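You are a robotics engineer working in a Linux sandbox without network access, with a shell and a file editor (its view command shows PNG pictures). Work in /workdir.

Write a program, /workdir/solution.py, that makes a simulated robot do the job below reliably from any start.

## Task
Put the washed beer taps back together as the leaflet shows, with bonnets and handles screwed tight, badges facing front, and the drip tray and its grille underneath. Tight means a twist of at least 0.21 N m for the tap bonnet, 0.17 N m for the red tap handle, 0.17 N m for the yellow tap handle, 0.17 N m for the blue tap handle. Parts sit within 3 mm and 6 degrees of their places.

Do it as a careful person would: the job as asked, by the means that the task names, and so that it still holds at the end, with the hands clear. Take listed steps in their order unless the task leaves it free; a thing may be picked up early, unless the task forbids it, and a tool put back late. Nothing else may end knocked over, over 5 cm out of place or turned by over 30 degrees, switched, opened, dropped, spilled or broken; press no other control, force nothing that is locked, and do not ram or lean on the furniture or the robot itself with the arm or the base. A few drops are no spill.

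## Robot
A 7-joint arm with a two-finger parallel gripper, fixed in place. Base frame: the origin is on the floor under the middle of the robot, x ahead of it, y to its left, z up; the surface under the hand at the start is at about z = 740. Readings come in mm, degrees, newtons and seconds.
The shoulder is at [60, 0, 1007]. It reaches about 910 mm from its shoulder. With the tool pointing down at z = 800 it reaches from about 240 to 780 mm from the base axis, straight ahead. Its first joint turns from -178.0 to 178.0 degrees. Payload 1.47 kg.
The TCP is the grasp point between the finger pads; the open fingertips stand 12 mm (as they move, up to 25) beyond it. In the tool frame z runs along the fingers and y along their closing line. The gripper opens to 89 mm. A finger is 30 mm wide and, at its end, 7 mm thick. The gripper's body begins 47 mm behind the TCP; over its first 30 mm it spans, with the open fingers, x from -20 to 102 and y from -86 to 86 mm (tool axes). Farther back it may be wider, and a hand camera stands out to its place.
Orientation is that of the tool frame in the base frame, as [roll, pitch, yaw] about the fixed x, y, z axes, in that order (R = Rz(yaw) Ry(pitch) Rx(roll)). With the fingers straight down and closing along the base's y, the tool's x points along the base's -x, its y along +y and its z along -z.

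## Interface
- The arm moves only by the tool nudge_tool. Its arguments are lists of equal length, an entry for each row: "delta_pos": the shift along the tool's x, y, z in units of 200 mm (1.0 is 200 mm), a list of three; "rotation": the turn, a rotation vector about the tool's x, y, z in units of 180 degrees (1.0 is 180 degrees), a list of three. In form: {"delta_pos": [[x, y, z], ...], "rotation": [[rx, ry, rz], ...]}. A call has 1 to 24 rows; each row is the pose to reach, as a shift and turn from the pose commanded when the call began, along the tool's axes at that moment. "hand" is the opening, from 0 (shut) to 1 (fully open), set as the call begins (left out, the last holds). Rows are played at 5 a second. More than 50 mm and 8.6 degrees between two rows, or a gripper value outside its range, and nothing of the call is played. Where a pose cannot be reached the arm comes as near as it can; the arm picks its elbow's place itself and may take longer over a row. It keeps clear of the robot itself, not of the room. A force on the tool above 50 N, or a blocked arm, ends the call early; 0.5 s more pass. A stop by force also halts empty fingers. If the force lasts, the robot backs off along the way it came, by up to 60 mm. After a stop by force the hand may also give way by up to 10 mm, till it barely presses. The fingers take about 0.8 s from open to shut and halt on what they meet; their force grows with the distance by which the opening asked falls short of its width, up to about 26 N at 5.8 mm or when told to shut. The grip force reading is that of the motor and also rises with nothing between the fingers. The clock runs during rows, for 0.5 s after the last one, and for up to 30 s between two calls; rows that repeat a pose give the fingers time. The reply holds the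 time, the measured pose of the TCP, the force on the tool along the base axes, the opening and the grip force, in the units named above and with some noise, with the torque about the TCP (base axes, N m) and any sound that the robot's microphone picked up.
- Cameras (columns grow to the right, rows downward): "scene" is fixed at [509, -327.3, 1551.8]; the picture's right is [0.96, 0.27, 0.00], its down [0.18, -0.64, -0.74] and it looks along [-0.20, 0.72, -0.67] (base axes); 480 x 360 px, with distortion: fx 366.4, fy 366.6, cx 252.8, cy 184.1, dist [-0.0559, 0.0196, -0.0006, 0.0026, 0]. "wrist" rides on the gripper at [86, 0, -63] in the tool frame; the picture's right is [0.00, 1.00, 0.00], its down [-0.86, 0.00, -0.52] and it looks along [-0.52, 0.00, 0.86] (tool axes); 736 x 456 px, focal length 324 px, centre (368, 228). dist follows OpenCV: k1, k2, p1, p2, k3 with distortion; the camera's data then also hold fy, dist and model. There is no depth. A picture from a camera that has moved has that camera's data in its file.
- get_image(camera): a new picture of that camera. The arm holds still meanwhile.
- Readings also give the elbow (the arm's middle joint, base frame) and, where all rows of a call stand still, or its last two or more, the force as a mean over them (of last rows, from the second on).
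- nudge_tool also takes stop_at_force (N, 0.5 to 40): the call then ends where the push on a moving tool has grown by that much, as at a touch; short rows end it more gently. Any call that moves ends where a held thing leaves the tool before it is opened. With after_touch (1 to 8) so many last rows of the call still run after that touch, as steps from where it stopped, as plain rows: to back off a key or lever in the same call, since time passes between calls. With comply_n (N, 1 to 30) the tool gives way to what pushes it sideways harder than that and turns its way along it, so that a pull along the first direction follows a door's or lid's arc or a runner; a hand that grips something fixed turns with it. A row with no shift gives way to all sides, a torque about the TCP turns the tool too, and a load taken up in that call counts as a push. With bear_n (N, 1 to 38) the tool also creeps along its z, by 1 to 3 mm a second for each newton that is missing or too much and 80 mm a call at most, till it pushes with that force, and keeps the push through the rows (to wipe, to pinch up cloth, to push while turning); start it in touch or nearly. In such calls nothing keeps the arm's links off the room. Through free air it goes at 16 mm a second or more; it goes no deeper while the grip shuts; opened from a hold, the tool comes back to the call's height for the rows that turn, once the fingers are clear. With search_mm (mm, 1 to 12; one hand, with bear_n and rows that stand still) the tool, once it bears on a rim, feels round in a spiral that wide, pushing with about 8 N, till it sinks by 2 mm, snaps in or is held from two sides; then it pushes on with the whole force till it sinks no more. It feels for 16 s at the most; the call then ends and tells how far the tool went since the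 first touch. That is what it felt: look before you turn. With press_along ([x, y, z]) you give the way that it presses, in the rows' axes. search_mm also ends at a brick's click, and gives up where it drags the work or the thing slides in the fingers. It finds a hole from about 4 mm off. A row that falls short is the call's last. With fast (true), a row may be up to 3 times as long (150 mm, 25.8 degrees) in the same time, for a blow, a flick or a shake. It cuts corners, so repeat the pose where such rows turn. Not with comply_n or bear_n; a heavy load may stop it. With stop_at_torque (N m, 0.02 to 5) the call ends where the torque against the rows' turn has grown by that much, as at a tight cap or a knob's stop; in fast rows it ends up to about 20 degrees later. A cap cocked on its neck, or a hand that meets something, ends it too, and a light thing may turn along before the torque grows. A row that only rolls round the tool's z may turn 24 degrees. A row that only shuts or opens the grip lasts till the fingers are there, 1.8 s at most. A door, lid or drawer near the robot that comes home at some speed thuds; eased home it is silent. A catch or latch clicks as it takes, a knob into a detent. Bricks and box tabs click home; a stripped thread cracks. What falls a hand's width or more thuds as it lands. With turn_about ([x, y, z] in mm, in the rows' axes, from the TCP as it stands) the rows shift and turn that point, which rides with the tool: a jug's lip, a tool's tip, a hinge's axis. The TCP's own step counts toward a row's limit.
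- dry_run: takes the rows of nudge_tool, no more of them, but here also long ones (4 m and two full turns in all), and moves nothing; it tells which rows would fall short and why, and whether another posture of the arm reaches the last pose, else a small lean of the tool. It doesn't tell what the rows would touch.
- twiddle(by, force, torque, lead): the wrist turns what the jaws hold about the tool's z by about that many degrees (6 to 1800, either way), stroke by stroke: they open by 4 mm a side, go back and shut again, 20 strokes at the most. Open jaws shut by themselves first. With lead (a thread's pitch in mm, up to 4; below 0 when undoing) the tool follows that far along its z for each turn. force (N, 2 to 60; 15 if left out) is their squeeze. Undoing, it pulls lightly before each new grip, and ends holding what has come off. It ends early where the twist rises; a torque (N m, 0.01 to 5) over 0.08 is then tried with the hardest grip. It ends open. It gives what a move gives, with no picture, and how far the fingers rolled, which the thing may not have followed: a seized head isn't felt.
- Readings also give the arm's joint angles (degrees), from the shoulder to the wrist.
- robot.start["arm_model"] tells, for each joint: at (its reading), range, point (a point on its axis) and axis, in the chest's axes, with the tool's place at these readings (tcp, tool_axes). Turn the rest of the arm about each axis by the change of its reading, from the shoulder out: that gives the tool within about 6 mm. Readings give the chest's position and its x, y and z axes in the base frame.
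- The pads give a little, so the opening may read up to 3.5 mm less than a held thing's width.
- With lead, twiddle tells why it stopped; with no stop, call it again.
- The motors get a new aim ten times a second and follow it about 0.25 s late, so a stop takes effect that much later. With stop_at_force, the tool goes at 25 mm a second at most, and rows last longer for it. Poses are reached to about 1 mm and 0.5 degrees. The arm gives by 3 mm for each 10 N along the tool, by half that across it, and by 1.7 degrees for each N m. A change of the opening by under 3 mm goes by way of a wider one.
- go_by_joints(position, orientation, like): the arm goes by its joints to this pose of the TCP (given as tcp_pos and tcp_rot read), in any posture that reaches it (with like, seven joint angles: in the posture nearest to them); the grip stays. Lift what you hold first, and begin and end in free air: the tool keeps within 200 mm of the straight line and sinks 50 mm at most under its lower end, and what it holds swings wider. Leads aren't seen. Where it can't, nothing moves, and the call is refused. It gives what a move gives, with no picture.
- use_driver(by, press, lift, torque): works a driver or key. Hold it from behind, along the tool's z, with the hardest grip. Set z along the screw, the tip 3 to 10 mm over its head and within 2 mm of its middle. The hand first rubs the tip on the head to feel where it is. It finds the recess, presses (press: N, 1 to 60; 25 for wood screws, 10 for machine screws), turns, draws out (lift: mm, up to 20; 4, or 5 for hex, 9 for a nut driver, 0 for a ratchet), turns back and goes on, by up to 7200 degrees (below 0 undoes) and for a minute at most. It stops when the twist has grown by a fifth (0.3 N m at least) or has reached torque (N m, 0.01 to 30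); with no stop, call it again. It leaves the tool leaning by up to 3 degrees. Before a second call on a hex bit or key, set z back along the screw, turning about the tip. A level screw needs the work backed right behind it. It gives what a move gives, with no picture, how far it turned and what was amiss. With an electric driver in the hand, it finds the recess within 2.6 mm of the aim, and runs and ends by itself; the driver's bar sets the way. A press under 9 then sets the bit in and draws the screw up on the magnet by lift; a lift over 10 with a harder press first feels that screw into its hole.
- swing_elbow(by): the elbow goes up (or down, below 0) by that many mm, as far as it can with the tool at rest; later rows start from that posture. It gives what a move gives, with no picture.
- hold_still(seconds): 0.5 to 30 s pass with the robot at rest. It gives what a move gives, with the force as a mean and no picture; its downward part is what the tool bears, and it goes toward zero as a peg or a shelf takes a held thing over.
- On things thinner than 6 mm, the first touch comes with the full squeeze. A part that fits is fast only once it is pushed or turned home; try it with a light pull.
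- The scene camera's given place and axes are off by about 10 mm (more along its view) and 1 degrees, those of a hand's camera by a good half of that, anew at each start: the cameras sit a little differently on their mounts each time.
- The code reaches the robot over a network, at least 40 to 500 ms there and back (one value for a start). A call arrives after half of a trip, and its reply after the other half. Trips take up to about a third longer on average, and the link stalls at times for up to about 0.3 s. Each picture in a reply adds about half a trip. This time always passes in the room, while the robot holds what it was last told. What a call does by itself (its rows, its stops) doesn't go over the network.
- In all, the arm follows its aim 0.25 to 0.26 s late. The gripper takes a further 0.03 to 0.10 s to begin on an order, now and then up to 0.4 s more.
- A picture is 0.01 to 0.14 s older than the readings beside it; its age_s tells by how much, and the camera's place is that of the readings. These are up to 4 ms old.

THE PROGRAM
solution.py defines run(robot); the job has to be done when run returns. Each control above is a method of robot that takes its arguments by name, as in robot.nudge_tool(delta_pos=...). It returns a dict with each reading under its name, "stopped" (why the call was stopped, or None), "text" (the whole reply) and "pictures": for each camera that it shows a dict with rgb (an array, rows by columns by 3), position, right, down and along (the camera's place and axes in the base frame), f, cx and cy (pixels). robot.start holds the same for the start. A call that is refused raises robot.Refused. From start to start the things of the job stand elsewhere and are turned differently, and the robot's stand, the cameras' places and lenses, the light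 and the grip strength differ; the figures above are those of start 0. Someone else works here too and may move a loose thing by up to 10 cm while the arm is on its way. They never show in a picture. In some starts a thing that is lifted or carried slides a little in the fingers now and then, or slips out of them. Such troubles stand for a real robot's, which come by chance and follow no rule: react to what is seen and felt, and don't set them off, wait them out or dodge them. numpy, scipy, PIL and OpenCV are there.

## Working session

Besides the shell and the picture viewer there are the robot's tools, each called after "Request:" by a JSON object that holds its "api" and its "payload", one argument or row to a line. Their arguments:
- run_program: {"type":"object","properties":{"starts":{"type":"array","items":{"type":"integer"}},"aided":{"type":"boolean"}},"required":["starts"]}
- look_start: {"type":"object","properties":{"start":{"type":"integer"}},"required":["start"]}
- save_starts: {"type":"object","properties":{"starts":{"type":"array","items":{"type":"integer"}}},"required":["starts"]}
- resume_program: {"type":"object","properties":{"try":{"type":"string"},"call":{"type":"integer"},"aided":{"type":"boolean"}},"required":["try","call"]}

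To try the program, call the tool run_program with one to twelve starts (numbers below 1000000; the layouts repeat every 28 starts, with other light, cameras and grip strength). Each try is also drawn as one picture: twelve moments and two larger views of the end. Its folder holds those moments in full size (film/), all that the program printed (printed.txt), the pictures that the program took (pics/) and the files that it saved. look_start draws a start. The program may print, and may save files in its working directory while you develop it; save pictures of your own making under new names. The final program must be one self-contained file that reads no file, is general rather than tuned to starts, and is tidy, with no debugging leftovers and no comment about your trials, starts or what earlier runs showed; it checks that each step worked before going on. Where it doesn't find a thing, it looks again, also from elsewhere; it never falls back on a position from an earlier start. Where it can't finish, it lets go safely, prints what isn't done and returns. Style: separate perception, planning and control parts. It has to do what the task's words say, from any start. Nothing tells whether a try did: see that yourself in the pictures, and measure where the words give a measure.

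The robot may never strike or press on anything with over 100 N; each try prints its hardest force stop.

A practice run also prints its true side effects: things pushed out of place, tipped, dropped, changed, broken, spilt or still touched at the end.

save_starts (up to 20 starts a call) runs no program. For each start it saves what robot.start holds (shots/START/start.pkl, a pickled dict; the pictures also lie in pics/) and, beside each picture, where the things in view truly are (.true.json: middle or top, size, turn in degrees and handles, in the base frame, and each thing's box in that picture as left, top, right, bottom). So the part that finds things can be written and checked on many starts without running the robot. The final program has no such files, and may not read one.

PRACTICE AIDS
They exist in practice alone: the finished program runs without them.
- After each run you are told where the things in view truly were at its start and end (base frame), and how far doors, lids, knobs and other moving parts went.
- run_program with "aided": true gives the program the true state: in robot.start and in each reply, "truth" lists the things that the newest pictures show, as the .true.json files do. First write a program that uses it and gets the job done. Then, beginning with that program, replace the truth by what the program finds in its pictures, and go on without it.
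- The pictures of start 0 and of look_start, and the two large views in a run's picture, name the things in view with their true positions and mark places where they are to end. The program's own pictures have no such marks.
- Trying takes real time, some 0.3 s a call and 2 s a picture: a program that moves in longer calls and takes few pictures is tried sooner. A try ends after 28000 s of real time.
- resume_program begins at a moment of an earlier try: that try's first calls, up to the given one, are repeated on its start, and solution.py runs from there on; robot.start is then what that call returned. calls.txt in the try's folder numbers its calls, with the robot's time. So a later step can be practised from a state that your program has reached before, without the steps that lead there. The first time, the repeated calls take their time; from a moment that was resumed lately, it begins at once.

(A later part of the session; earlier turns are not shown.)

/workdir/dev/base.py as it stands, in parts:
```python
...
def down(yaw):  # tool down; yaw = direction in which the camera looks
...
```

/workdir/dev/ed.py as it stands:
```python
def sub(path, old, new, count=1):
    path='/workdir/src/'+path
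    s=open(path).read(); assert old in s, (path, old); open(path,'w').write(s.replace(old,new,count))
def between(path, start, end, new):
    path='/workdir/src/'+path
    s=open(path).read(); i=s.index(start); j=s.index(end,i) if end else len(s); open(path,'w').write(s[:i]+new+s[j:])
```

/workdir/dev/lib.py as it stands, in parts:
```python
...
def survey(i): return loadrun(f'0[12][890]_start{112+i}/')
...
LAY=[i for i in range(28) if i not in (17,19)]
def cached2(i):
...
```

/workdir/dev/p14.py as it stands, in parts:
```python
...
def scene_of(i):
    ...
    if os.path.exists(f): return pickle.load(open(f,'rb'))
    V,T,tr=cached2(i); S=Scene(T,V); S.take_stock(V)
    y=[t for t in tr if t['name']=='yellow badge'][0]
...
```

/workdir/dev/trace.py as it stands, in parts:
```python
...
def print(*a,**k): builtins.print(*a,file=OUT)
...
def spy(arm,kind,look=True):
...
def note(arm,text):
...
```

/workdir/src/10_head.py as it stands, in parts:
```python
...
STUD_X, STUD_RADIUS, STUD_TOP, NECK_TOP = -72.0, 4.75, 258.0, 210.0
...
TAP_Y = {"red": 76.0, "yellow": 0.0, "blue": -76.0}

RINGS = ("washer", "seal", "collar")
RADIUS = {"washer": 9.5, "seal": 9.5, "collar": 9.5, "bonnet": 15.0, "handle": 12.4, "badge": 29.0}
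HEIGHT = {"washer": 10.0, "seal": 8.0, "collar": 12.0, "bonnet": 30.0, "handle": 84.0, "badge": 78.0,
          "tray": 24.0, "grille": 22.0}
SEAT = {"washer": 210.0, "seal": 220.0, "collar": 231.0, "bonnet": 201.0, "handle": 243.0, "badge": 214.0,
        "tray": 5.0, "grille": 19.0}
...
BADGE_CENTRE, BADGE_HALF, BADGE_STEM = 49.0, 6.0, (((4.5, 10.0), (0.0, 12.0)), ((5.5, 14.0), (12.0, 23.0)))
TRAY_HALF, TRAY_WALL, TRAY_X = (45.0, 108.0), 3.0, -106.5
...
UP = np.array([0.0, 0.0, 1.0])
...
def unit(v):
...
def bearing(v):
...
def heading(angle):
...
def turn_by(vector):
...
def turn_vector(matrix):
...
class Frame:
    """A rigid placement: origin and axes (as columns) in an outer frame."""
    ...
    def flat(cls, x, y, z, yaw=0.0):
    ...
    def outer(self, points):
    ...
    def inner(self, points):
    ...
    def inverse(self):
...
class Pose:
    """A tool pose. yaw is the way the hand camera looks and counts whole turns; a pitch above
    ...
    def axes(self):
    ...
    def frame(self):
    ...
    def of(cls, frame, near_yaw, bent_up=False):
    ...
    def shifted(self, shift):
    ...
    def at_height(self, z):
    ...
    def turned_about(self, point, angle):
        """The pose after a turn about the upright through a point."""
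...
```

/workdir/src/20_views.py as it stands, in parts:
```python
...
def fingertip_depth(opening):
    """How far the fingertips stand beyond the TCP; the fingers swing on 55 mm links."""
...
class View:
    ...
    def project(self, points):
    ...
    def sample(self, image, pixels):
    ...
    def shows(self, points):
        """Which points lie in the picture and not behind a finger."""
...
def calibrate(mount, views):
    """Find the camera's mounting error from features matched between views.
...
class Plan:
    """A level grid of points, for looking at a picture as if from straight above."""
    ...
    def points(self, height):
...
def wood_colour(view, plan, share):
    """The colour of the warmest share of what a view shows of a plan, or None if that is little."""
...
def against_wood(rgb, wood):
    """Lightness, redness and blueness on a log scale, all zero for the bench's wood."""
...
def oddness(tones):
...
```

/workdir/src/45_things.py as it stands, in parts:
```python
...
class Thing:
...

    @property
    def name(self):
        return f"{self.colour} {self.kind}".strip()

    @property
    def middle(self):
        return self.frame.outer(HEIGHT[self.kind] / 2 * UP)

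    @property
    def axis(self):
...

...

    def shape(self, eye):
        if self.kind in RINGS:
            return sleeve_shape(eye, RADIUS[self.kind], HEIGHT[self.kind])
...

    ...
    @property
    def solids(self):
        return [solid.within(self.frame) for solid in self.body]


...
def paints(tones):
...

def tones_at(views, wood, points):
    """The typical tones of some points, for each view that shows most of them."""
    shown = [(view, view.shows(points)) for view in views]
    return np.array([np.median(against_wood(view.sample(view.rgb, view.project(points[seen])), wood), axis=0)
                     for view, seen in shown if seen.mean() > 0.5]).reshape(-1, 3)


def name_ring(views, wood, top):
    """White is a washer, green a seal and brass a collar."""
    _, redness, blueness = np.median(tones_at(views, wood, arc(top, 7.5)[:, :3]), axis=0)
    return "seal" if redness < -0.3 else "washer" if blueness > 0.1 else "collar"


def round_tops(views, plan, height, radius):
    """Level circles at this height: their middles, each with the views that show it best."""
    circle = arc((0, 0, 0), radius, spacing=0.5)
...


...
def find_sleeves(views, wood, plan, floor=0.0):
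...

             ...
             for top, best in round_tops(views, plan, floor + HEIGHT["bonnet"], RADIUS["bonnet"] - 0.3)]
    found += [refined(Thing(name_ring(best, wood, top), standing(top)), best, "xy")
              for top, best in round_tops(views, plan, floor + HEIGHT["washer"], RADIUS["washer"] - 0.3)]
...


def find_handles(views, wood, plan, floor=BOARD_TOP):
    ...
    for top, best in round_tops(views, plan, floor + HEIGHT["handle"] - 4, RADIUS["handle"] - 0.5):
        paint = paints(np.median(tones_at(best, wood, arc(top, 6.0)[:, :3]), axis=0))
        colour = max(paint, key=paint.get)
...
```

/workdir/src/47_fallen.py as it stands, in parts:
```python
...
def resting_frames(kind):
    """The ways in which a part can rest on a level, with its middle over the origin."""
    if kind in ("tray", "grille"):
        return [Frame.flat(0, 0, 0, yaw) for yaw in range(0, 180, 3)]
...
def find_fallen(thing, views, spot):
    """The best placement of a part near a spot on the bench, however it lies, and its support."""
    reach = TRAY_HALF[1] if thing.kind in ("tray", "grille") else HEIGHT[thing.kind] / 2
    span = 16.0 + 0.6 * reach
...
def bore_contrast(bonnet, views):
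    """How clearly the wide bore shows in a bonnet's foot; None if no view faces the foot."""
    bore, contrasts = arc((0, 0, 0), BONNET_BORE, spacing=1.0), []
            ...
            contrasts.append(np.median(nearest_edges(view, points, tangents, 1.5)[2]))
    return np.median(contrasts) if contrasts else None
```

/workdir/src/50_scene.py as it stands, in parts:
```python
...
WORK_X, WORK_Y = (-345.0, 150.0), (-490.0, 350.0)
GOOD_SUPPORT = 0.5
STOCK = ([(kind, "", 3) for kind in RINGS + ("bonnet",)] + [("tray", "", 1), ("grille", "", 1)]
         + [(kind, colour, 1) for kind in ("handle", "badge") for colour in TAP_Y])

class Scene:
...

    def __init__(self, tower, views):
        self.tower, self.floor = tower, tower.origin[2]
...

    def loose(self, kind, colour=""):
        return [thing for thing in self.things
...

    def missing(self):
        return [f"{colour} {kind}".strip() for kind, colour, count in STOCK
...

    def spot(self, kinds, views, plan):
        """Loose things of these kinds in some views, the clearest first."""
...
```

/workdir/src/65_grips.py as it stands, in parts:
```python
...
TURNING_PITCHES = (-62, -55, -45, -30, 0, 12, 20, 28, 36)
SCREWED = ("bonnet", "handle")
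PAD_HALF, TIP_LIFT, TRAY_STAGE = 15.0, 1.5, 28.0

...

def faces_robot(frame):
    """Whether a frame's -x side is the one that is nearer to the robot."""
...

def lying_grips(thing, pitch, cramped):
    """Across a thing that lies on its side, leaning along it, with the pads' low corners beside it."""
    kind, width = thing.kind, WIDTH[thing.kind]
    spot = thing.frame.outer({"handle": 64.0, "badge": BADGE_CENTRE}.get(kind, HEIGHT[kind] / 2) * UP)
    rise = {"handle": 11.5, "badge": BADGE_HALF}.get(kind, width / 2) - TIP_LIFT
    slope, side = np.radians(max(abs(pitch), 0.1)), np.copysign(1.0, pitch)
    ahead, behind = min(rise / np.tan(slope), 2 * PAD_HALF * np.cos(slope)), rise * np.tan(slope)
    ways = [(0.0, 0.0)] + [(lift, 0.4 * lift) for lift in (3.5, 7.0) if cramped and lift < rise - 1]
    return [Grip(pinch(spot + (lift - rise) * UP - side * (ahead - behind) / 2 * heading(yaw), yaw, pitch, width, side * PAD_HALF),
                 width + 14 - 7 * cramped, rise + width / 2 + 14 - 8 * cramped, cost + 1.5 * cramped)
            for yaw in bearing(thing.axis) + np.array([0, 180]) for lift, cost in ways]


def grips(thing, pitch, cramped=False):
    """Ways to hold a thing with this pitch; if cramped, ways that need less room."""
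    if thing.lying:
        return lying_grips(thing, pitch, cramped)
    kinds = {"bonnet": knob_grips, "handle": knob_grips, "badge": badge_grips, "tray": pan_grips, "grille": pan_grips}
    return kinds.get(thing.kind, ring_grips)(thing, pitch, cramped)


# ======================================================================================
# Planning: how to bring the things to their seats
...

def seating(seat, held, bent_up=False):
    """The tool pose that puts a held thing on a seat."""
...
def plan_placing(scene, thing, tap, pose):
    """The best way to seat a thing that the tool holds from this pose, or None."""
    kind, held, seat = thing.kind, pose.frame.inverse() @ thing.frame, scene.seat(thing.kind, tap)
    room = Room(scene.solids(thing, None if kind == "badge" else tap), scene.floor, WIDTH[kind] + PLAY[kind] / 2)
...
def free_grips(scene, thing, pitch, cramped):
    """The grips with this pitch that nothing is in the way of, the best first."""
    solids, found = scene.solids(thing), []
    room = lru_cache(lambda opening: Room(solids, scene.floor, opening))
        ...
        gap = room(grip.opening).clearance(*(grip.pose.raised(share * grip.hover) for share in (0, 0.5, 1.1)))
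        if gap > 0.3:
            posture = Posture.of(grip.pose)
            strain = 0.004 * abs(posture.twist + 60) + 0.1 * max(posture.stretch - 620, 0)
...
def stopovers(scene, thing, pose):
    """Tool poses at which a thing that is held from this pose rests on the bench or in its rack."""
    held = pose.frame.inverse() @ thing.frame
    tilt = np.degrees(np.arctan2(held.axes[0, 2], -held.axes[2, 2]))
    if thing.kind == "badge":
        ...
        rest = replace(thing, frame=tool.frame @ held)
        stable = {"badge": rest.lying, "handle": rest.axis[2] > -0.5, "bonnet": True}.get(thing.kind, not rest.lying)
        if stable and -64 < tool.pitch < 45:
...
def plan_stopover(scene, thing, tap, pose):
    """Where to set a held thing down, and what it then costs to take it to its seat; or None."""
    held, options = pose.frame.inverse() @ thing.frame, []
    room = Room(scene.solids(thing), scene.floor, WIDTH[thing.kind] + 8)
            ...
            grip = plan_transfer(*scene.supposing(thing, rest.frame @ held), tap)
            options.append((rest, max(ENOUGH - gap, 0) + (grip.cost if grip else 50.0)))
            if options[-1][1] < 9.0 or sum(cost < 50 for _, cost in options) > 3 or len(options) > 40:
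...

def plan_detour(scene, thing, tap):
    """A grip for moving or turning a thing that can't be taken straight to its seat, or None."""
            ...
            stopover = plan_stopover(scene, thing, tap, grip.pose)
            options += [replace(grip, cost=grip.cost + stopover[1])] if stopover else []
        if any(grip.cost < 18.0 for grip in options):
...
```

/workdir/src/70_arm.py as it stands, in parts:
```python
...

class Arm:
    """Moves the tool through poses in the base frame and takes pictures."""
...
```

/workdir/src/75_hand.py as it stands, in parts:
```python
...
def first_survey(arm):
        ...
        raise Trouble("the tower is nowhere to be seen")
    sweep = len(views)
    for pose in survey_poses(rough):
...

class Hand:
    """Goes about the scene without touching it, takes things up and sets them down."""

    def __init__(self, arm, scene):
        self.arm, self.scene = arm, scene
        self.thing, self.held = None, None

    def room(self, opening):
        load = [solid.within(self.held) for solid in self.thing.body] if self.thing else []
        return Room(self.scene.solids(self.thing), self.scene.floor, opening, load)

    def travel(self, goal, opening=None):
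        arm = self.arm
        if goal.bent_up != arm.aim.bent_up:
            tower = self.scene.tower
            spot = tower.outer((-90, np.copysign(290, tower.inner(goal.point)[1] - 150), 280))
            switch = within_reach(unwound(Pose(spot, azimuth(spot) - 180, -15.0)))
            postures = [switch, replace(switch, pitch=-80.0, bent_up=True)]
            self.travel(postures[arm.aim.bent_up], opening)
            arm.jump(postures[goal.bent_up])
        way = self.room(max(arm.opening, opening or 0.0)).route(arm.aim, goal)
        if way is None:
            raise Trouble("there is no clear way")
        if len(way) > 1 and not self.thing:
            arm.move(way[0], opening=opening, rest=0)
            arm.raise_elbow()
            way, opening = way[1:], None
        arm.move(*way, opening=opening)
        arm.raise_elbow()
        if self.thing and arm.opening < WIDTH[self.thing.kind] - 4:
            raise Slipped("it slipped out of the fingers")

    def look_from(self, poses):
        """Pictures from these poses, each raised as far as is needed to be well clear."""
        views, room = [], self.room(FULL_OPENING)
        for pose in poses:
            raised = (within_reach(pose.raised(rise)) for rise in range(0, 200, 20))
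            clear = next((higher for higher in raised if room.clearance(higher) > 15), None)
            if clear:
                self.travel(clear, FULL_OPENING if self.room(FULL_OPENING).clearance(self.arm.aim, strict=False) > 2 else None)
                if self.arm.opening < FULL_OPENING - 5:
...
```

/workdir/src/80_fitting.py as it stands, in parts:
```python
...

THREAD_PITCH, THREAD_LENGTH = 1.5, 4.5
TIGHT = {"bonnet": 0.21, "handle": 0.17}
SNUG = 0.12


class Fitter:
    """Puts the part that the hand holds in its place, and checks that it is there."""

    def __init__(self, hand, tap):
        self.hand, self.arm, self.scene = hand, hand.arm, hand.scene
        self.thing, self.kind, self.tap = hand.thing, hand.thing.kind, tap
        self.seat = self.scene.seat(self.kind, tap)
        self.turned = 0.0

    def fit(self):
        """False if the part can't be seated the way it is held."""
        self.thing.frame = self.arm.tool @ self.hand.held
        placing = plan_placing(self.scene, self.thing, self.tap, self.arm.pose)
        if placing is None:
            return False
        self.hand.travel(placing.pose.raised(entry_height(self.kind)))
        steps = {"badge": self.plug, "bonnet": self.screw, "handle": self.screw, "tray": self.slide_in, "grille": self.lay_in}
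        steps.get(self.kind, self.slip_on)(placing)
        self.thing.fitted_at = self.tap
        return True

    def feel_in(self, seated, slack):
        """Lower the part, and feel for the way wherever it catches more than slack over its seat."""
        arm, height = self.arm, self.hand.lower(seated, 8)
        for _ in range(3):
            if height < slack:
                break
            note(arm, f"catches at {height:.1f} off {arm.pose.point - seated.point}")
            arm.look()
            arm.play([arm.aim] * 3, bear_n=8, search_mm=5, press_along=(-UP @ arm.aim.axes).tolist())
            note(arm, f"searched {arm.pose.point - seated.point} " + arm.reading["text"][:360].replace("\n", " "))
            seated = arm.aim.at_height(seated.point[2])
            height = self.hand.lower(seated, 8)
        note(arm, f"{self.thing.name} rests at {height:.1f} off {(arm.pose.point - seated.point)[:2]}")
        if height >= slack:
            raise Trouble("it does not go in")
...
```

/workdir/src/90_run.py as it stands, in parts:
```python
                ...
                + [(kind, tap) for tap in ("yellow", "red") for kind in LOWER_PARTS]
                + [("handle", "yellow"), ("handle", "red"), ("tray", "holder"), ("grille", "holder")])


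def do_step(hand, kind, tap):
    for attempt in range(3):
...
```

View /workdir/v/a.png

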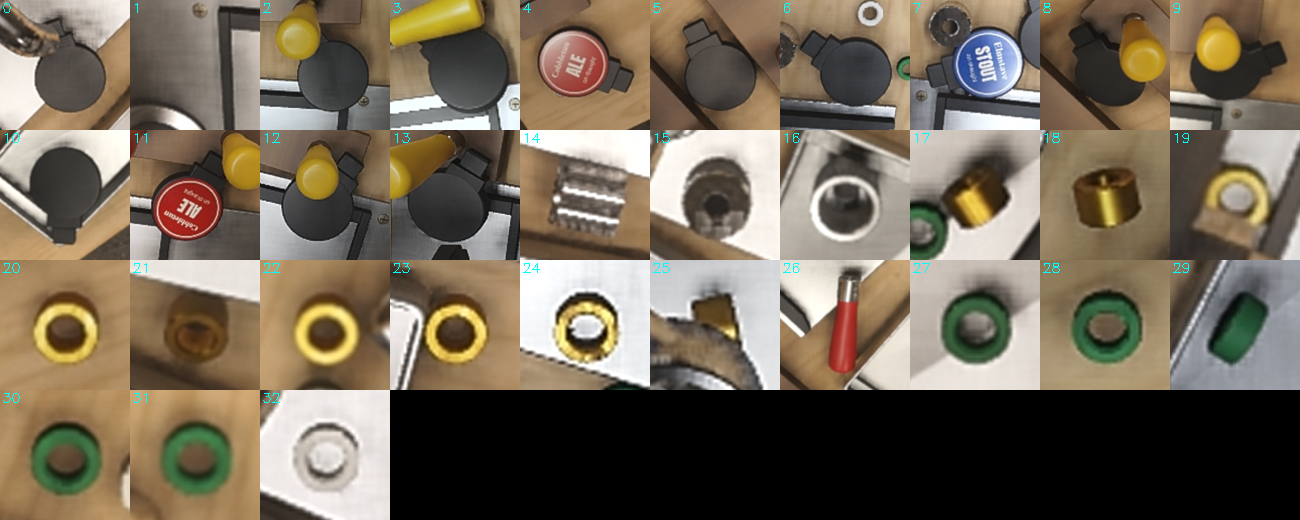

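```bash
cd /workdir
python3 - <<'EOF'
exec(open('dev/ed.py').read())
between('45_things.py','def tones_at(','def round_tops','''def tones_at(views, wood, points):
    """The typical tones of some points in the views that show most of them; wood's if none does."""
    shown = [(view, view.shows(points)) for view in views]
    tones = [np.median(against_wood(view.sample(view.rgb, view.project(points[seen])), wood), axis=0)
             for view, seen in shown if seen.mean() > 0.5]
    return np.median(tones, axis=0) if tones else np.zeros(3)


def name_ring(tones):
    """White is a washer, green a seal and brass a collar."""
    _, redness, blueness = tones
    return "seal" if redness < -0.3 else "washer" if blueness > 0.1 else "collar"


''')
sub('45_things.py','name_ring(best, wood, top)','name_ring(tones_at(best, wood, arc(top, 7.5)[:, :3]))')
sub('45_things.py','paints(np.median(tones_at(best, wood, arc(top, 6.0)[:, :3]), axis=0))','paints(tones_at(best, wood, arc(top, 6.0)[:, :3]))')
sub('45_things.py','''    def shape(self, eye):
        if self.kind in RINGS:''','''    @property
    def reversed(self):
        """The same outline the other way round: a badge back to front, anything else end for end."""
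        if self.kind == "badge":
            return replace(self, frame=self.frame @ Frame.flat(0, 0, 0, 180))
        return replace(self, frame=self.frame @ Frame(HEIGHT[self.kind] * UP, turn_by([180, 0, 0])))

    def shape(self, eye):
        if self.kind in RINGS:''')
sub('10_head.py','RINGS = ("washer", "seal", "collar")','RINGS, SCREWED, PANS = ("washer", "seal", "collar"), ("bonnet", "handle"), ("tray", "grille")')
sub('65_grips.py','SCREWED = ("bonnet", "handle")\n','')
sub('47_fallen.py','''    """How clearly the wide bore shows in a bonnet's foot; None if no view faces the foot."""''','''    """How clearly the wide bore shows in a bonnet's foot; middling if no view faces the foot."""''')
sub('47_fallen.py','np.median(contrasts) if contrasts else None','np.median(contrasts) if contrasts else 15.0')
sub('47_fallen.py','if kind in ("tray", "grille"):','if kind in PANS:')
sub('47_fallen.py','thing.kind in ("tray", "grille")','thing.kind in PANS')
open('src/47_fallen.py','a').write('''def recognised(thing, views, wood):
    """A fitted outline turned the way round that the pictures show; None if its colour is wrong."""
    kind = thing.kind
    if kind in PANS:
        return thing
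    if kind != "badge" and abs(thing.axis[2]) > 0.94:
        level = Rotation.align_vectors([np.sign(thing.axis[2]) * UP], [thing.axis])[0].as_matrix() @ thing.frame.axes
        thing = replace(thing, frame=Frame(thing.middle - HEIGHT[kind] / 2 * level[:, 2], level))
    tones = tones_at(views, wood, upper_skin(thing))
    painted = bool(thing.colour) and paints(tones)[thing.colour] > 0.5
    if kind in RINGS:
        right, reverse = name_ring(tones) == kind and oddness(tones) > 0.6, thing.axis[2] < 0
    elif kind == "bonnet":
        right, reverse = greyness(tones) > 0.5, bore_contrast(thing.reversed, views) > bore_contrast(thing, views)
    elif kind == "badge":
        right, reverse = painted or (tones[0] < -0.55 and greyness(tones) > 0.5), painted != (thing.frame.axes[2, 0] < 0)
    else:
        right, reverse = painted, False
    return (thing.reversed if reverse else thing) if right else None


def in_fingers(thing, view):
    """Where a held thing is, if it has slid or swung between the pads; None if it has not."""
    tool = view.tool
    closing = tool.axes[:, 1]
    upward = unit(UP - closing[2] * closing)
    pads = Frame(tool.outer((fingertip_depth(view.opening) - 6) * UP), np.column_stack([np.cross(closing, upward), closing, upward]))
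    _, unmoved = refined(thing, [view], "z", (2,), pads)
    slides = [replace(thing, frame=Frame(thing.frame.origin - slide * upward, thing.frame.axes))
              for slide in np.arange(0.0, min(HEIGHT[thing.kind], 21.0), 4.0)]
    best, support = max((refined(slid, [view], "zb", (4, 3, 2), pads) for slid in slides), key=lambda fit: fit[1])
    change = pads.inverse() @ best.frame @ thing.frame.inverse() @ pads
    moved = abs(change.origin[2]) > 2.0 or np.linalg.norm(turn_vector(change.axes)) > 3.0
    print('      in fingers', change.origin, turn_vector(change.axes), f'{unmoved:.2f} {support:.2f}')
    return best.frame if moved and support > max(unmoved + 0.1, 0.45) else None


''')
between('50_scene.py','GOOD_SUPPORT = 0.5','STOCK','GOOD_SUPPORT = 0.5\nSURE_SUPPORT = {"badge": 0.48, "tray": 0.55, "grille": 0.55}\n')
between('50_scene.py','    def __init__(self, tower, views)','    def loose','''    def __init__(self, tower, survey, views):
        self.tower, self.floor = tower, tower.origin[2]
        self.survey, self.first_views = survey, views
        colours = [wood_colour(view, Plan(tower, WORK_X, WORK_Y, 4.0), 0.3) for view in views]
        self.wood = np.median([colour for colour in colours if colour is not None], axis=0)
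        self.leaflet = leaflet_solid(find_leaflet(views, self.wood, tower)[0])
        self.things, self.lost, self.clutter, self.spots, self.slots = [], [], [], [], []
        self.take_stock(views)

''')
between('50_scene.py','    def missing(self)','    def solids(','''    def fitted(self, kind, tap):
        return next((thing for thing in self.things if (thing.kind, thing.fitted_at) == (kind, tap)), None)

    def missing(self):
        return [f"{colour} {kind}".strip() for kind, colour, count in STOCK
                if sum((thing.kind, thing.colour) == (kind, colour) for thing in self.things) < count]

    def lose(self, thing):
        """A thing is no longer where it was taken to be."""
        thing.fitted_at = ""
        self.things.remove(thing)
        self.lost.append(thing)

    def seat(self, kind, tap):
        """Where a part belongs."""
        if kind == "grille":
            tray = self.fitted("tray", tap)
            return (tray.frame if tray else self.seat("tray", tap)) @ Frame.flat(0, 0, SEAT["grille"] - SEAT["tray"])
        x = {"tray": TRAY_X, "badge": 0.0}.get(kind, STUD_X)
        return self.tower @ Frame.flat(x, TAP_Y.get(tap, 0.0), SEAT[kind])

''')
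between('50_scene.py','    def spot(self','', '''    def around(self, point, span):
        return Plan(Frame(point * [1, 1, 0] + self.floor * UP, self.tower.axes), (-span, span), (-span, span), 1.5)

    def vacant(self, place, but=None):
        """Whether no known thing is where this one would be."""
        return all(np.linalg.norm(place.middle - other.middle) > 12 for other in self.things if other is not but)

    def spot(self, kinds, views, plan):
        """Loose things of these kinds that stand upright in some views, the clearest first."""
        found = []
        if set(kinds) & {*RINGS, "bonnet"}:
            found += find_sleeves(views, self.wood, plan)
        if "handle" in kinds:
            found += find_handles(views, self.wood, plan)
        if "badge" in kinds:
            found += find_badges(views, self.wood, plan)
        found += [find_pan(kind, views, plan) for kind in PANS if kind in kinds]
        return [thing for thing, support in sorted(found, key=lambda fit: -fit[1])
                if support > GOOD_SUPPORT and thing.kind in kinds]

    def take_stock(self, views):
        """Find the things that are missing so far, and what else stands on the bench."""
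        kinds = {name.split()[-1] for name in self.missing()}
        for thing in self.spot(kinds, views, Plan(self.tower, WORK_X, WORK_Y, 1.5)):
            if thing.name in self.missing() and self.vacant(thing):
                self.things.append(thing)
                self.slots += [thing.frame] if thing.kind == "badge" else []
        self.clutter, self.spots = find_clutter(self.first_views, self.wood, self.tower, self.leaflet, self.things)

    def find_again(self, thing, views, span):
        """Bring a loose thing's place up to date; False if the views don't show it within span."""
        free = "xy" if thing.kind in RINGS + SCREWED and not thing.lying else "xyc"
        again, support = refined(thing, views, free, (9, 6, 3, 2), Frame(thing.middle, np.eye(3)))
        if support < GOOD_SUPPORT - 0.1 * thing.lying:
            found = [one for one in self.spot({thing.kind}, views, self.around(thing.middle, span))
                     if one.name == thing.name and self.vacant(one, thing) and thing.axis[2] > 0.9]
            if not found:
                return False
            again = min(found, key=lambda one: np.linalg.norm(one.middle - thing.middle))
        thing.frame = again.frame
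        return True

    def novelties(self, views):
        """The spots on the bench that look different from the first survey, the largest first."""
        plan = Plan(self.tower, (-400, 220), (-560, 420), 1.5)
        news = np.max([changes(self.first_views, views, self.wood, plan, height) for height in (6, 18)], axis=0)
        _, _, stats, middles = cv2.connectedComponentsWithStats(np.uint8(news > 0.45))
        areas = stats[1:, cv2.CC_STAT_AREA]
        return [plan.point(*middles[1 + index]) for index in np.argsort(-areas) if areas[index] > 12]

    def identify(self, thing, views, spot):
        """Whether the views show a lost thing at a spot; if so, it is known again."""
        space = Space(tower_solids(self.tower) + [self.leaflet])
        spot = spot * [1, 1, 0] + self.floor * UP
        views = [view for view in views if view.shows(spot[None])[0]
                 and space.distance(np.linspace(spot + 10 * UP, view.eye, 80)[3:], 10.0).min() > 0]
        views = sorted(views, key=lambda view: np.linalg.norm(view.eye - spot))[:6]
        if len(views) < 2:
            return False
        found, support = find_fallen(thing, views, spot)
        print('      identify', self.tower.inner(spot), self.tower.inner(found.middle), found.axis, f'{support:.2f}')
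        found = support > SURE_SUPPORT.get(thing.kind, 0.64) and self.vacant(found) and recognised(found, views, self.wood)
        if found:
            thing.frame = found.frame
            self.things.append(thing)
        return bool(found)


''')

# grips
between('65_grips.py','def lying_grips','def grips(','''def lying_grips(thing, pitch, cramped):
    """Across a thing that lies on its side, leaning along it, with the pads' low corners beside it."""
    kind, width = thing.kind, WIDTH[thing.kind]
    spot = thing.frame.outer({"handle": 64.0, "badge": BADGE_CENTRE}.get(kind, HEIGHT[kind] / 2) * UP)
    rise = {"handle": 11.5, "badge": BADGE_HALF}.get(kind, width / 2) - TIP_LIFT
    slope, side = np.radians(max(abs(pitch), 0.1)), np.copysign(1.0, pitch)
    ahead, behind = min(rise / np.tan(slope), 2 * PAD_HALF * np.cos(slope)), rise * np.tan(slope)
    lifts = [0.0] + [lift for lift in (3.5, 7.0) if cramped and lift < rise - 0.5]
    slants, tilt = [0], np.eye(3)
    if kind == "badge":
        slants = range(-45, 46, 15)
        tilt = Rotation.align_vectors([np.sign(thing.frame.axes[2, 0]) * thing.frame.axes[:, 0]], [UP])[0].as_matrix()
    found = []
    for slant, end, lift in product(slants, (0, 180), lifts):
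        yaw = bearing(thing.axis @ tilt) + slant + end
        level = pinch((lift - rise) * UP - side * (ahead - behind) / 2 * heading(yaw), yaw, pitch, width, side * PAD_HALF)
        found.append(Grip(unwound(Pose.of(Frame(spot, tilt) @ level.frame, 0.0)), width + 14 - 7 * cramped,
                          2 * rise + 18 - 8 * cramped, 0.4 * lift + 0.04 * abs(slant) + 1.5 * cramped))
    return found


''')
sub('65_grips.py','''def seating(seat, held, bent_up=False):''','''def hold_of(thing, pose):
    """A thing's frame in the tool's frame. Of a ring's two like ends, the one at the hand is its top."""
    held = pose.frame.inverse() @ thing.frame
    return pose.frame.inverse() @ thing.reversed.frame if thing.kind in RINGS and held.axes[2, 2] > 0 else held


def seating(seat, held, bent_up=False):''')
sub('65_grips.py','thing.kind, pose.frame.inverse() @ thing.frame, scene.seat','thing.kind, hold_of(thing, pose), scene.seat')
sub('65_grips.py','''    held = pose.frame.inverse() @ thing.frame
    tilt =''','''    held = hold_of(thing, pose)
    tilt =''')
sub('65_grips.py','held, options = pose.frame.inverse() @ thing.frame, []','held, options = hold_of(thing, pose), []')
sub('65_grips.py','''{"badge": rest.lying, "handle": rest.axis[2] > -0.5, "bonnet": True}.get(thing.kind, not rest.lying)''',
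 '''{"badge": rest.lying, "handle": rest.axis[2] > -0.5, "bonnet": True}.get(thing.kind, rest.lying or rest.axis[2] > 0)''')
sub('65_grips.py','''    solids, found = scene.solids(thing), []''','''    solids, found = scene.solids(thing) + thing.solids[1:] * (thing.kind == "badge"), []''')
sub('65_grips.py','''        if gap > 0.3:
            posture''','''        if gap > 0.3 and lowest_fingertip(grip.pose, WIDTH[thing.kind]) > scene.floor + 0.3:
            posture''')
sub('65_grips.py','''def faces_robot(frame):''','''def lowest_fingertip(pose, width):
    corners = [(x, y, fingertip_depth(width)) for x in (-PAD_HALF, PAD_HALF) for y in (-width / 2 - 7, width / 2 + 7)]
    return pose.frame.outer(corners)[:, 2].min()


def faces_robot(frame):''')

between('75_hand.py','    sweep = len(views)','class Hand','''    survey = survey_poses(rough)
    for pose in survey:
        arm.move(pose, rest=2)
        views.append(arm.look())
    calibrate(arm.mount, views)
    tower, support = refine_tower(views[-len(survey):], rough)
    if support < GOOD_SUPPORT:
        raise Trouble("the tower's place could not be measured")
    return Scene(tower, survey, views[-len(survey):])


''')
between('75_hand.py','class Hand','','''class Hand:
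    """Goes about the scene without touching it, takes things up and sets them down."""

    def __init__(self, arm, scene):
        self.arm, self.scene = arm, scene
        self.thing, self.held = None, None
        self.perch = arm.aim

    def room(self, opening):
        load = [solid.within(self.held) for solid in self.thing.body] if self.thing else []
        return Room(self.scene.solids(self.thing), self.scene.floor, opening, load)

    def travel(self, goal, opening=None):
        arm = self.arm
        if goal.bent_up != arm.aim.bent_up:
            tower = self.scene.tower
            spot = tower.outer((-90, np.copysign(290, tower.inner(goal.point)[1] - 150), 280))
            switch = within_reach(unwound(Pose(spot, azimuth(spot) - 180, -15.0)))
            postures = [switch, replace(switch, pitch=-80.0, bent_up=True)]
            self.travel(postures[arm.aim.bent_up], opening)
            arm.jump(postures[goal.bent_up])
        way = self.room(max(arm.opening, opening or 0.0)).route(arm.aim, goal)
        if way is None:
            raise Trouble("there is no clear way")
        if len(way) > 1 and not self.thing:
            arm.move(way[0], opening=opening, rest=0)
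            arm.raise_elbow()
            way, opening = way[1:], None
        arm.move(*way, opening=opening)
        arm.raise_elbow()
        self.perch = goal
        if self.thing and arm.opening < WIDTH[self.thing.kind] / 2:
            raise Slipped("it is no longer in the fingers")

    def back_off(self):
        """Go up again to where the last way through free air ended."""
        arm = self.arm
        if np.linalg.norm((self.perch.point - arm.aim.point)[:2]) < 80 and self.perch.point[2] > arm.aim.point[2]:
            arm.go(arm.aim.at_height(self.perch.point[2]), step=10.0, stop_at_force=20)

    def look_from(self, poses):
        """Pictures from these poses, each raised as far as is needed to be well clear."""
        arm, views, room = self.arm, [], self.room(FULL_OPENING)
        for pose in poses:
            raised = (within_reach(pose.raised(rise)) for rise in range(0, 200, 20))
            clear = next((higher for higher in raised if room.clearance(higher) > 15), None)
            if clear and self.room(arm.opening).route(replace(arm.aim, bent_up=False) if False else arm.aim, clear) or clear and arm.aim.bent_up:
                self.travel(clear)
                if arm.opening < FULL_OPENING - 5:
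                    arm.set_opening(FULL_OPENING)
                views.append(arm.look())
        return views

    def look_around(self, point):
        """Pictures of a spot from three sides."""
        back = azimuth(point) - 180
        above = point + 170 * UP
        return self.look_from([Pose(above - 20 * heading(back + turn), back + turn, -12.0) for turn in (70, 0, -70)])

    def look_elsewhere(self):
        """Look for the missing things from other places than before."""
        shifts = self.scene.tower.axes @ np.array([[45, -45, -40], [-45, 45, -40]]).T
        for shift in shifts.T:
            if self.scene.missing():
                self.scene.take_stock(self.look_from([pose.shifted(shift) for pose in self.scene.survey]))

    def search(self, thing):
        """Look for a lost thing where it was last known, then all over the bench; True if it is found."""
        scene = self.scene
        last = thing.middle * [1, 1, 0] + scene.floor * UP
        close = self.look_around(last)
        for standing in scene.spot({thing.kind}, close, scene.around(last, 140)) if close else ():
            if standing.name == thing.name and scene.vacant(standing):
                if thing.kind in ("badge", "handle") + PANS:
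                    thing.frame = standing.frame
                    scene.things.append(thing)
                    return True
                if scene.identify(thing, close, standing.middle):
                    return True
        if scene.identify(thing, close, last):
            return True
        views = self.look_from(scene.survey)
        known = Space([solid for other in scene.things for solid in other.solids if other.kind not in PANS])
        spots = [spot for spot in scene.novelties(views) if known.distance(spot + 5 * UP, 20.0) > 2.0]
        print('      novelties', [scene.tower.inner(spot)[:2] for spot in spots])
        return any(scene.identify(thing, views + close + self.look_around(spot), spot) for spot in spots[:8])

    def choose(self, things, tap):
        """Of some things, the one that is easiest to get, and its grip."""
        for plan in (plan_transfer, plan_detour):
            options = [(thing, plan(self.scene, thing, tap)) for thing in things]
            options = [(thing, grip) for thing, grip in options if grip]
            if options:
                return min(options, key=lambda option: option[1].cost)
        raise Hopeless("it is out of reach" if things else "it is nowhere to be seen")

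    def fetch(self, kind, tap):
        """Take up a part of this kind, after a last look at it from close by."""
        arm, scene = self.arm, self.scene
        if not scene.loose(kind, tap):
            self.look_elsewhere()
        thing, grip = self.choose(scene.loose(kind, tap), tap)
        for _ in range(6):
            thing.missed_grips += (grip.pose,)
            self.travel(grip.pose.raised(grip.hover), grip.opening)
            before = replace(thing)
            if not (scene.find_again(thing, [arm.look()], 40) or scene.find_again(thing, self.look_around(thing.middle), 140)):
                scene.lose(thing)
                raise Trouble("it is no longer where it was")
            change = thing.frame @ before.frame.inverse()
            note(arm, f"shift {thing.middle - before.middle} turn {turn_vector(change.axes)}")
            still = np.linalg.norm(thing.middle - before.middle) < 3.0 and np.linalg.norm(turn_vector(change.axes)) < 5.0
            if still and np.linalg.norm(arm.aim.point - grip.pose.point) < grip.hover + 5:
                pose = Pose.of(change @ grip.pose.frame, grip.pose.yaw, grip.pose.bent_up)
                return self.grasp(thing, replace(grip, pose=pose))
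            thing.missed_grips = thing.missed_grips[:-1]
            thing, grip = self.choose([thing], tap)
        raise Trouble("it does not keep still")

    def grasp(self, thing, grip):
        arm, pose = self.arm, grip.pose
        arm.go(pose.raised(grip.hover - 3), pose.raised(3.0), pose, step=5.0, stop_at_force=5)
        note(arm, f"miss {arm.pose.point - pose.point}")
        if arm.pose.point[2] - pose.point[2] > 3.0:
            raise Trouble("the fingers met something on their way down to it")
        width = arm.set_opening(0.0)
        if abs(width - WIDTH[thing.kind] + 0.5) > 2.2:
            arm.set_opening(max(grip.opening, width + 4))
            self.scene.lose(thing)
            raise Trouble(f"the fingers shut to {width:.1f} mm on it")
        self.thing, self.held, thing.missed_grips = thing, hold_of(thing, pose), thing.missed_grips[:-1]
        self.held.origin[[0, 2]] += (pose.point - arm.pose.point) @ pose.axes[:, [0, 2]]
        if not arm.go(pose.raised(1.1 * grip.hover), step=10.0, stop_at_force=12, rest=0):
            self.release(8)
            thing.missed_grips += (pose,)
            raise Trouble("it does not come free")

    def bring(self, plan, rise):
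        """Carry the load to some height over where a plan wants the tool; the plan's result or None.

        The load is looked at there, and the plan is made anew if it has moved in the fingers.
        """
        arm, thing = self.arm, self.thing
        for _ in range(3):
            thing.frame = arm.tool @ self.held
            placing = plan(arm.pose)
            if placing is None:
                return None
            self.travel(placing.pose.raised(rise))
            moved = in_fingers(replace(thing, frame=arm.tool @ self.held), arm.look())
            if moved is None:
                break
            self.held = arm.tool.inverse() @ moved
        return placing

    def lower(self, rest, force, below=3.0):
        """Lower the hand till it meets something; returns how high over the given pose it then is."""
        arm, slow = self.arm, rest.raised(5.0)
        if arm.aim.point[2] < slow.point[2] + 3 or arm.go(slow, step=5.0, stop_at_force=force, rest=0):
            arm.go(rest.raised(-below), step=2.5, stop_at_force=force)
        return arm.pose.point[2] - rest.point[2]

    def release(self, play):
        thing, self.thing = self.thing, None
        thing.frame = self.arm.tool @ self.held
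        self.arm.set_opening(WIDTH[thing.kind] + play)

    def set_down(self, tap):
        """Set the load down where it is easy to take up again."""
        thing = self.thing
        stopover = self.bring(lambda pose: plan_stopover(self.scene, thing, tap, pose), 35.0)
        if stopover is None:
            raise Hopeless("there is no room to set it down")
        height = self.lower(stopover.pose, 5)
        self.held = (self.arm.tool.inverse() @ Frame(-height * UP, np.eye(3))) @ self.arm.tool @ self.held
        self.release(8)
        thing.missed_grips = ()
        self.back_off()

    def recover(self, trouble, tap):
        """After some trouble, get the hand empty and into free air."""
        arm, thing = self.arm, self.thing
        if thing and (isinstance(trouble, Slipped) or arm.opening < WIDTH[thing.kind] / 2):
            thing.frame, self.thing = arm.tool @ self.held, None
            self.scene.lose(thing)
            arm.set_opening(WIDTH[thing.kind] + 6)
        self.back_off()
        if self.thing:
            self.set_down(tap)


''')
sub('75_hand.py','''            if clear and self.room(arm.opening).route(replace(arm.aim, bent_up=False) if False else arm.aim, clear) or clear and arm.aim.bent_up:
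''','''            if clear:
''')
sub('70_arm.py','''class Arm:''','''class Hopeless(Trouble):
    """Trying again would not help."""


class Arm:''')
sub('65_grips.py','''    """Where to set a held thing down, and what it then costs to take it to its seat; or None."""''','''    """Where to set a held thing down, scored by how easily it then gets to its seat; or None."""''')
between('65_grips.py','            options.append((rest, max(ENOUGH','def plan_detour','''            options.append(Placing(rest, min(gap - ENOUGH, 0) - (grip.cost if grip else 50.0)))
            if options[-1].score > -9.0 or sum(option.score > -50 for option in options) > 3 or len(options) > 40:
                break
    return max(options, key=lambda option: option.score, default=None)


''')
sub('65_grips.py','grip.cost + stopover[1]','grip.cost - stopover.score')

between('80_fitting.py','THREAD_PITCH','','''THREAD_PITCH, THREAD_LENGTH = 1.5, 4.5
TIGHT = {"bonnet": 0.21, "handle": 0.17}
SNUG = 0.12
FEELING = [radius * heading(angle) for radius, angles in ((1.8, range(0, 360, 90)), (3.5, range(22, 360, 45)))
           for angle in angles]


class Fitter:
    """Puts one part in its place, makes it fast, and checks that it is there."""

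    def __init__(self, hand, kind, tap):
        self.hand, self.arm, self.scene = hand, hand.arm, hand.scene
        self.kind, self.tap, self.seat = kind, tap, hand.scene.seat(kind, tap)
        self.turned = 0.0

    @property
    def thing(self):
        return self.hand.thing or self.scene.fitted(self.kind, self.tap)

    def place(self):
        """Put the held part on its seat and let go; False if that can't be done the way it is held."""
        hand, kind, thing = self.hand, self.kind, self.thing
        placing = hand.bring(lambda pose: plan_placing(self.scene, thing, self.tap, pose), entry_height(kind))
        if placing is None:
            return False
        if kind == "grille":
            hand.lower(placing.pose, 4)
        elif kind in RINGS:
            self.feel_in(placing.pose, STUD_TOP - SEAT[kind] - 8.0, 8)
        else:
            self.feel_in(placing.pose.raised(THREAD_LENGTH * (kind in SCREWED)), 4.0, 8 if kind in SCREWED else 6)
        self.turned = 0.0
        if placing.stroke:
            self.stroke(placing.stroke, 15.0, stop_at_torque=SNUG)
        hand.release({"tray": 13, "grille": 9}.get(kind, 7))
        thing.fitted_at = self.tap
        if kind != "tray":
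            thing.frame = self.seat
        return True

    def finish(self):
        """Bring the part from where it was put to where it has to be, and check that."""
        {"bonnet": self.tighten, "handle": self.tighten, "tray": self.push_home, "grille": self.bed_in}.get(
            self.kind, self.confirm)()

    def feel_in(self, seated, slack, force):
        """Lower the part; where it catches more than slack over its seat, try again beside that."""
        arm = self.arm
        height = self.hand.lower(seated, force)
        for shift in FEELING:
            if height < slack:
                break
            note(arm, f"catches at {height:.1f} off {arm.pose.point - seated.point}")
            arm.move(arm.aim.raised(4.0), seated.shifted(shift).raised(height + 4.0), step=4.0)
            height = self.hand.lower(seated.shifted(shift), force)
        note(arm, f"{self.kind} rests at {height:.1f} off {(arm.pose.point - seated.point)[:2]}")
        if height >= slack:
            raise Trouble("it does not go in")

    def shows_seated(self, thing, views):
        """Whether the views show a thing within a little of its seat's height."""
        found, support = refined(replace(thing, frame=self.seat), views, "z")
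        miss = self.seat.inner(found.frame.origin)
        note(self.arm, f"inspect {thing.name} {miss} support {support:.2f}")
        return support > 0.4 and abs(miss[2]) < 2.5

    def look_at_seat(self):
        point = self.seat.outer(HEIGHT[self.kind] * UP)
        back = azimuth(point) - 180
        return self.hand.look_from([Pose(point + 50 * UP + 40 * heading(back), back + turn, -10.0) for turn in (100, -100)])

    def confirm(self):
        thing = self.thing
        self.arm.move(self.arm.aim.raised(55 if self.kind == "badge" else entry_height(self.kind)), step=20.0)
        if not (self.shows_seated(thing, [self.arm.look()]) or self.shows_seated(thing, self.look_at_seat())):
            self.scene.lose(thing)
            raise Trouble("it is not to be seen in its place")

    def stroke(self, angle, step, **options):
        """Shut the fingers and turn the part clockwise by up to an angle; True if it went all the way."""
        arm, start = self.arm, self.arm.aim
        turns = np.linspace(0, angle, int(np.ceil(angle / step)) + 1)
        rows = [start.turned_about(self.seat.origin, -turn).raised(-THREAD_PITCH * turn / 360) for turn in turns]
        free = arm.play(rows[:1] + rows, 0.0, fast=abs(start.pitch) > 0.1, **options)
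        note(arm, f"{self.turned:.0f} + {start.yaw - arm.aim.yaw:.0f} pitch {arm.aim.pitch:.0f}")
        self.turned += start.yaw - arm.aim.yaw
        if abs(arm.opening - WIDTH[self.kind]) > 3.0:
            raise Slipped("it is not on its thread")
        return free

    def next_stroke(self, strokes, angle, step, **options):
        """Open the fingers, turn them back, and make a stroke."""
        arm = self.arm
        start = strokes.pose.raised(max(THREAD_LENGTH - THREAD_PITCH * self.turned / 360, 0.0))
        back = start.yaw - arm.aim.yaw
        shares = np.linspace(1, 0, int(abs(back) / 21) + 2)[1:]
        rows = [start.turned_about(self.seat.origin, -back * share) for share in shares]
        if not arm.play([arm.aim] + rows, WIDTH[self.kind] + 8, fast=True):
            raise Trouble("the hand does not turn freely round it")
        return self.stroke(min(angle, strokes.stroke), step, **options)

    def run_down(self, strokes):
        """Turn the part till it is tight; False if it never gets so."""
        limit = self.turned + 1800
        while self.turned < limit:
            if not self.next_stroke(strokes, LONGEST_STROKE, 17.0, stop_at_torque=SNUG):
                if not self.next_stroke(strokes, 88, 22.0, stop_at_torque=TIGHT[self.kind] + 0.03):
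                    return True
        return False

    def tighten(self):
        """A stroke that is stopped springs back, so the last one is let slip in the pads."""
        arm, kind, thing = self.arm, self.kind, self.thing
        strokes = plan_strokes(self.scene, thing, self.tap)
        if strokes is None:
            raise Hopeless("there is no room to turn it")
        if abs(strokes.pose.pitch - arm.aim.pitch) > 1.5 or np.linalg.norm(strokes.pose.point - arm.aim.point) > 25:
            self.hand.back_off()
            self.hand.travel(strokes.pose.raised(entry_height(kind) + THREAD_LENGTH), WIDTH[kind] + 8)
            if self.hand.lower(strokes.pose.raised(THREAD_LENGTH), 6, below=0.0) > 3.0:
                raise Trouble("the fingers do not get round it")
        try:
            if not self.run_down(strokes):
                raise Hopeless("it does not get tight")
            for _ in range(3):
                self.next_stroke(strokes, 66, 22.0)
                twist = arm.reading["ft_torque"][2]
                if twist >= TIGHT[kind]:
                    break
        except Slipped:
            self.scene.lose(thing)
            raise
        finally:
            arm.set_opening(WIDTH[kind] + 8)
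        spy(arm, kind)
        note(arm, f"twist {twist}")
        self.confirm()

    def push_home(self):
        """Push the tray to the back of its holder with the shut fingertips."""
        arm, tower, tray = self.arm, self.scene.tower, self.thing
        self.hand.back_off()
        behind = TRAY_X - TRAY_HALF[0] - TRAY_STAGE - 20
        pusher = unwound(Pose(tower.outer((behind, 0, 12 + fingertip_depth(0))), tower.yaw - 90, 0.0, 15.0))
        self.hand.travel(pusher.raised(35), 0.0)
        arm.move(pusher, step=15.0)
        arm.go(pusher.shifted(55 * tower.axes[:, 0]), step=4.0, stop_at_force=8)
        note(arm, f"pushed {tower.inner(arm.pose.point)}")
        arm.move(pusher, pusher.raised(35), step=15.0)
        found, support = refined(replace(tray, frame=self.seat), [arm.look()], "xyc", (6, 4, 2))
        miss = self.seat.inverse() @ found.frame
        note(arm, f"tray {miss.origin} {miss.yaw:.1f} {support:.2f}")
        if support < GOOD_SUPPORT or np.linalg.norm(miss.origin) > 2.8:
            self.scene.lose(tray)
            raise Trouble("it is not home in its holder")
        tray.frame = found.frame

    def bed_in(self):
        """Feel how high the grille's ends lie, and ease in any that rests on the tray's rim."""
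        arm, hand, level = self.arm, self.hand, 0
        opening = WIDTH["grille"] + 9
        ends = [grip.pose.raised(-TIP_LIFT) for grip in pan_grips(self.thing, arm.aim.pitch if arm.aim.bent_up else -55, False)]
        ends.sort(key=lambda end: np.linalg.norm(end.point - arm.aim.point))
        for end in ends * 4:
            if np.linalg.norm(end.point - arm.aim.point) > 15:
                hand.back_off()
                hand.travel(end.raised(HOVER["grille"]), opening)
            else:
                arm.move(end.raised(8.0), step=4.0)
            height = hand.lower(end, 3)
            note(arm, f"grille end at {height:.1f}")
            level = level + 1 if abs(height) < 2.5 else 0
            if level == 2:
                return hand.back_off()
            if not level:
                if height > 13.0 or arm.set_opening(0.0) < WIDTH["grille"] / 2:
                    break
                try:
                    self.feel_in(end, 2.5, 4)
                finally:
                    arm.set_opening(opening)
        self.scene.lose(self.thing)
        raise Trouble("it does not lie level in the tray")


''')
between('90_run.py','def do_step','','''MOST_TRIES = 8


def find_lost(hand, fitter):
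    """Search for what is lost. What is not on the bench may have dropped onto its seat."""
    scene = hand.scene
    while scene.lost:
        thing = scene.lost.pop()
        if hand.search(thing):
            note(hand.arm, f"found {scene.tower.inner(thing.middle)} axis {thing.axis}")
        elif np.linalg.norm((thing.middle - fitter.seat.origin)[:2]) < 30:
            if fitter.shows_seated(thing, fitter.look_at_seat()):
                thing.frame, thing.fitted_at = fitter.seat, fitter.tap
                scene.things.append(thing)


def do_step(hand, kind, tap):
    """Fit one part; returns None, or why that could not be done."""
    fitter, trouble = Fitter(hand, kind, tap), None
    for _ in range(MOST_TRIES):
        try:
            if trouble:
                hand.recover(trouble, tap)
                if isinstance(trouble, Hopeless):
                    break
                find_lost(hand, fitter)
                trouble = None
            if not fitter.thing:
                hand.fetch(kind, tap)
                if not fitter.place():
                    hand.set_down(tap)
                    continue
            fitter.finish()
            return None
        except (Trouble, hand.arm.robot.Refused) as problem:
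            trouble = problem
            note(hand.arm, f"TROUBLE {trouble} at {hand.scene.tower.inner(hand.arm.pose.point)}")
            hand.arm.look()
    return str(trouble or "it could not be brought into a grip that suits")


def run(robot):
    arm = Arm(robot)
    scene = first_survey(arm)
    hand = Hand(arm, scene)
    hand.look_elsewhere()
    for kind, tap in ([("badge", tap) for tap in plan_badges(scene)] + AFTER_BADGES)[PICK]:
        reason = do_step(hand, kind, tap)
        if reason:
            print("NOT DONE:", kind, tap, reason)
    hand.travel(scene.survey[0])
''')
sub('90_run.py','("grille", "holder")])\n\n\nMOST','("grille", "holder")])\nMOST')
EOF
sed -i 's/S=Scene(T,V); S.take_stock(V)/S=Scene(T,[],V)/' dev/p14.py; rm -f dev/cache/scene*.pkl; ./build.sh dev/trace.py && (timeout 500 python3 dev/p14.py 18 20 > /tmp/a.txt 2>&1 &  timeout 500 python3 dev/p14.py 21 22 2 > /tmp/b.txt 2>&1; wait); cut -c1-420 /tmp/a.txt /tmp/b.txt
```

```text
2355 solution.py
18 ['grille'] rby  L5badge[-23. 295.  45.] bb(140;-8,130) by(140;-0,140)  L5bonnet[ -45. -195.   15.] br(180;-8,130) 
   FAIL grille holder []
 39s
20 [] rby bb(120;-8,120) hb(100;-16,100) by(50;-16,50) se-62/5 br(80;-8,80) hy(100;-16,100)  L5handle[-175.  168.   56.] hr(80;-16,80)  54s
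21 [] rby bb(140;-8,140) br(160;-8,130) co-40/4  L5collar[ 83. -84.   6.]  46s
22 [] rby bb(180;-8,130) by(140;-0,140) bo-34/5 br(80;-8,140)  32s
2 [] rby bb(180;-8,130)  L5bonnet[ -50. -198.   15.] by(140;-0,140) se-48/13*  L37seal[82. 59.  4.] br(140;-8,130)  37s
```

```bash
cd /workdir && cat > dev/p25.py <<'EOF'
import sys; sys.path.insert(0,'dev')
from lib import *
out=[]
for i in LAY[::2]+[18]:
    V,T,tr=cached2(i); w=np.median([c for c in (wood_colour(v,Plan(T,WORK_X,WORK_Y,4.0),0.3) for v in V) if c is not None],axis=0); row=[]
    for k in PANS:
        t=[t for t in tr if k in t['name']][0]; F=Frame.flat(*t['centre'][:2],T.origin[2]+3,t['yaw']+90)
        pts=F.outer([(x,y,0) for x in range(-25,26,5) for y in range(-80,81,3)])
        row.append(tones_at(V,w,pts)[0])
    row.append(tones_at(V,w,T.outer([(x-106,y,4) for x in range(-25,26,5) for y in range(-80,81,3)]))[0])
    out.append(row)
print(np.array(out).T)
EOF
python3 dev/p25.py
```

```text
[[ 0.11  0.21  0.13  0.2   0.28  0.28  0.23  0.25  0.21  0.21  0.28  0.18  0.28  0.07]
 [-0.95 -0.87 -0.9  -0.87 -0.95 -1.02 -0.93 -0.95 -0.9  -0.94 -0.86 -0.97 -0.87 -1.04]
 [ 0.1   0.09  0.14  0.    0.21  0.04  0.04  0.07  0.03  0.02  0.21  0.12 -0.03  0.13]]
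```

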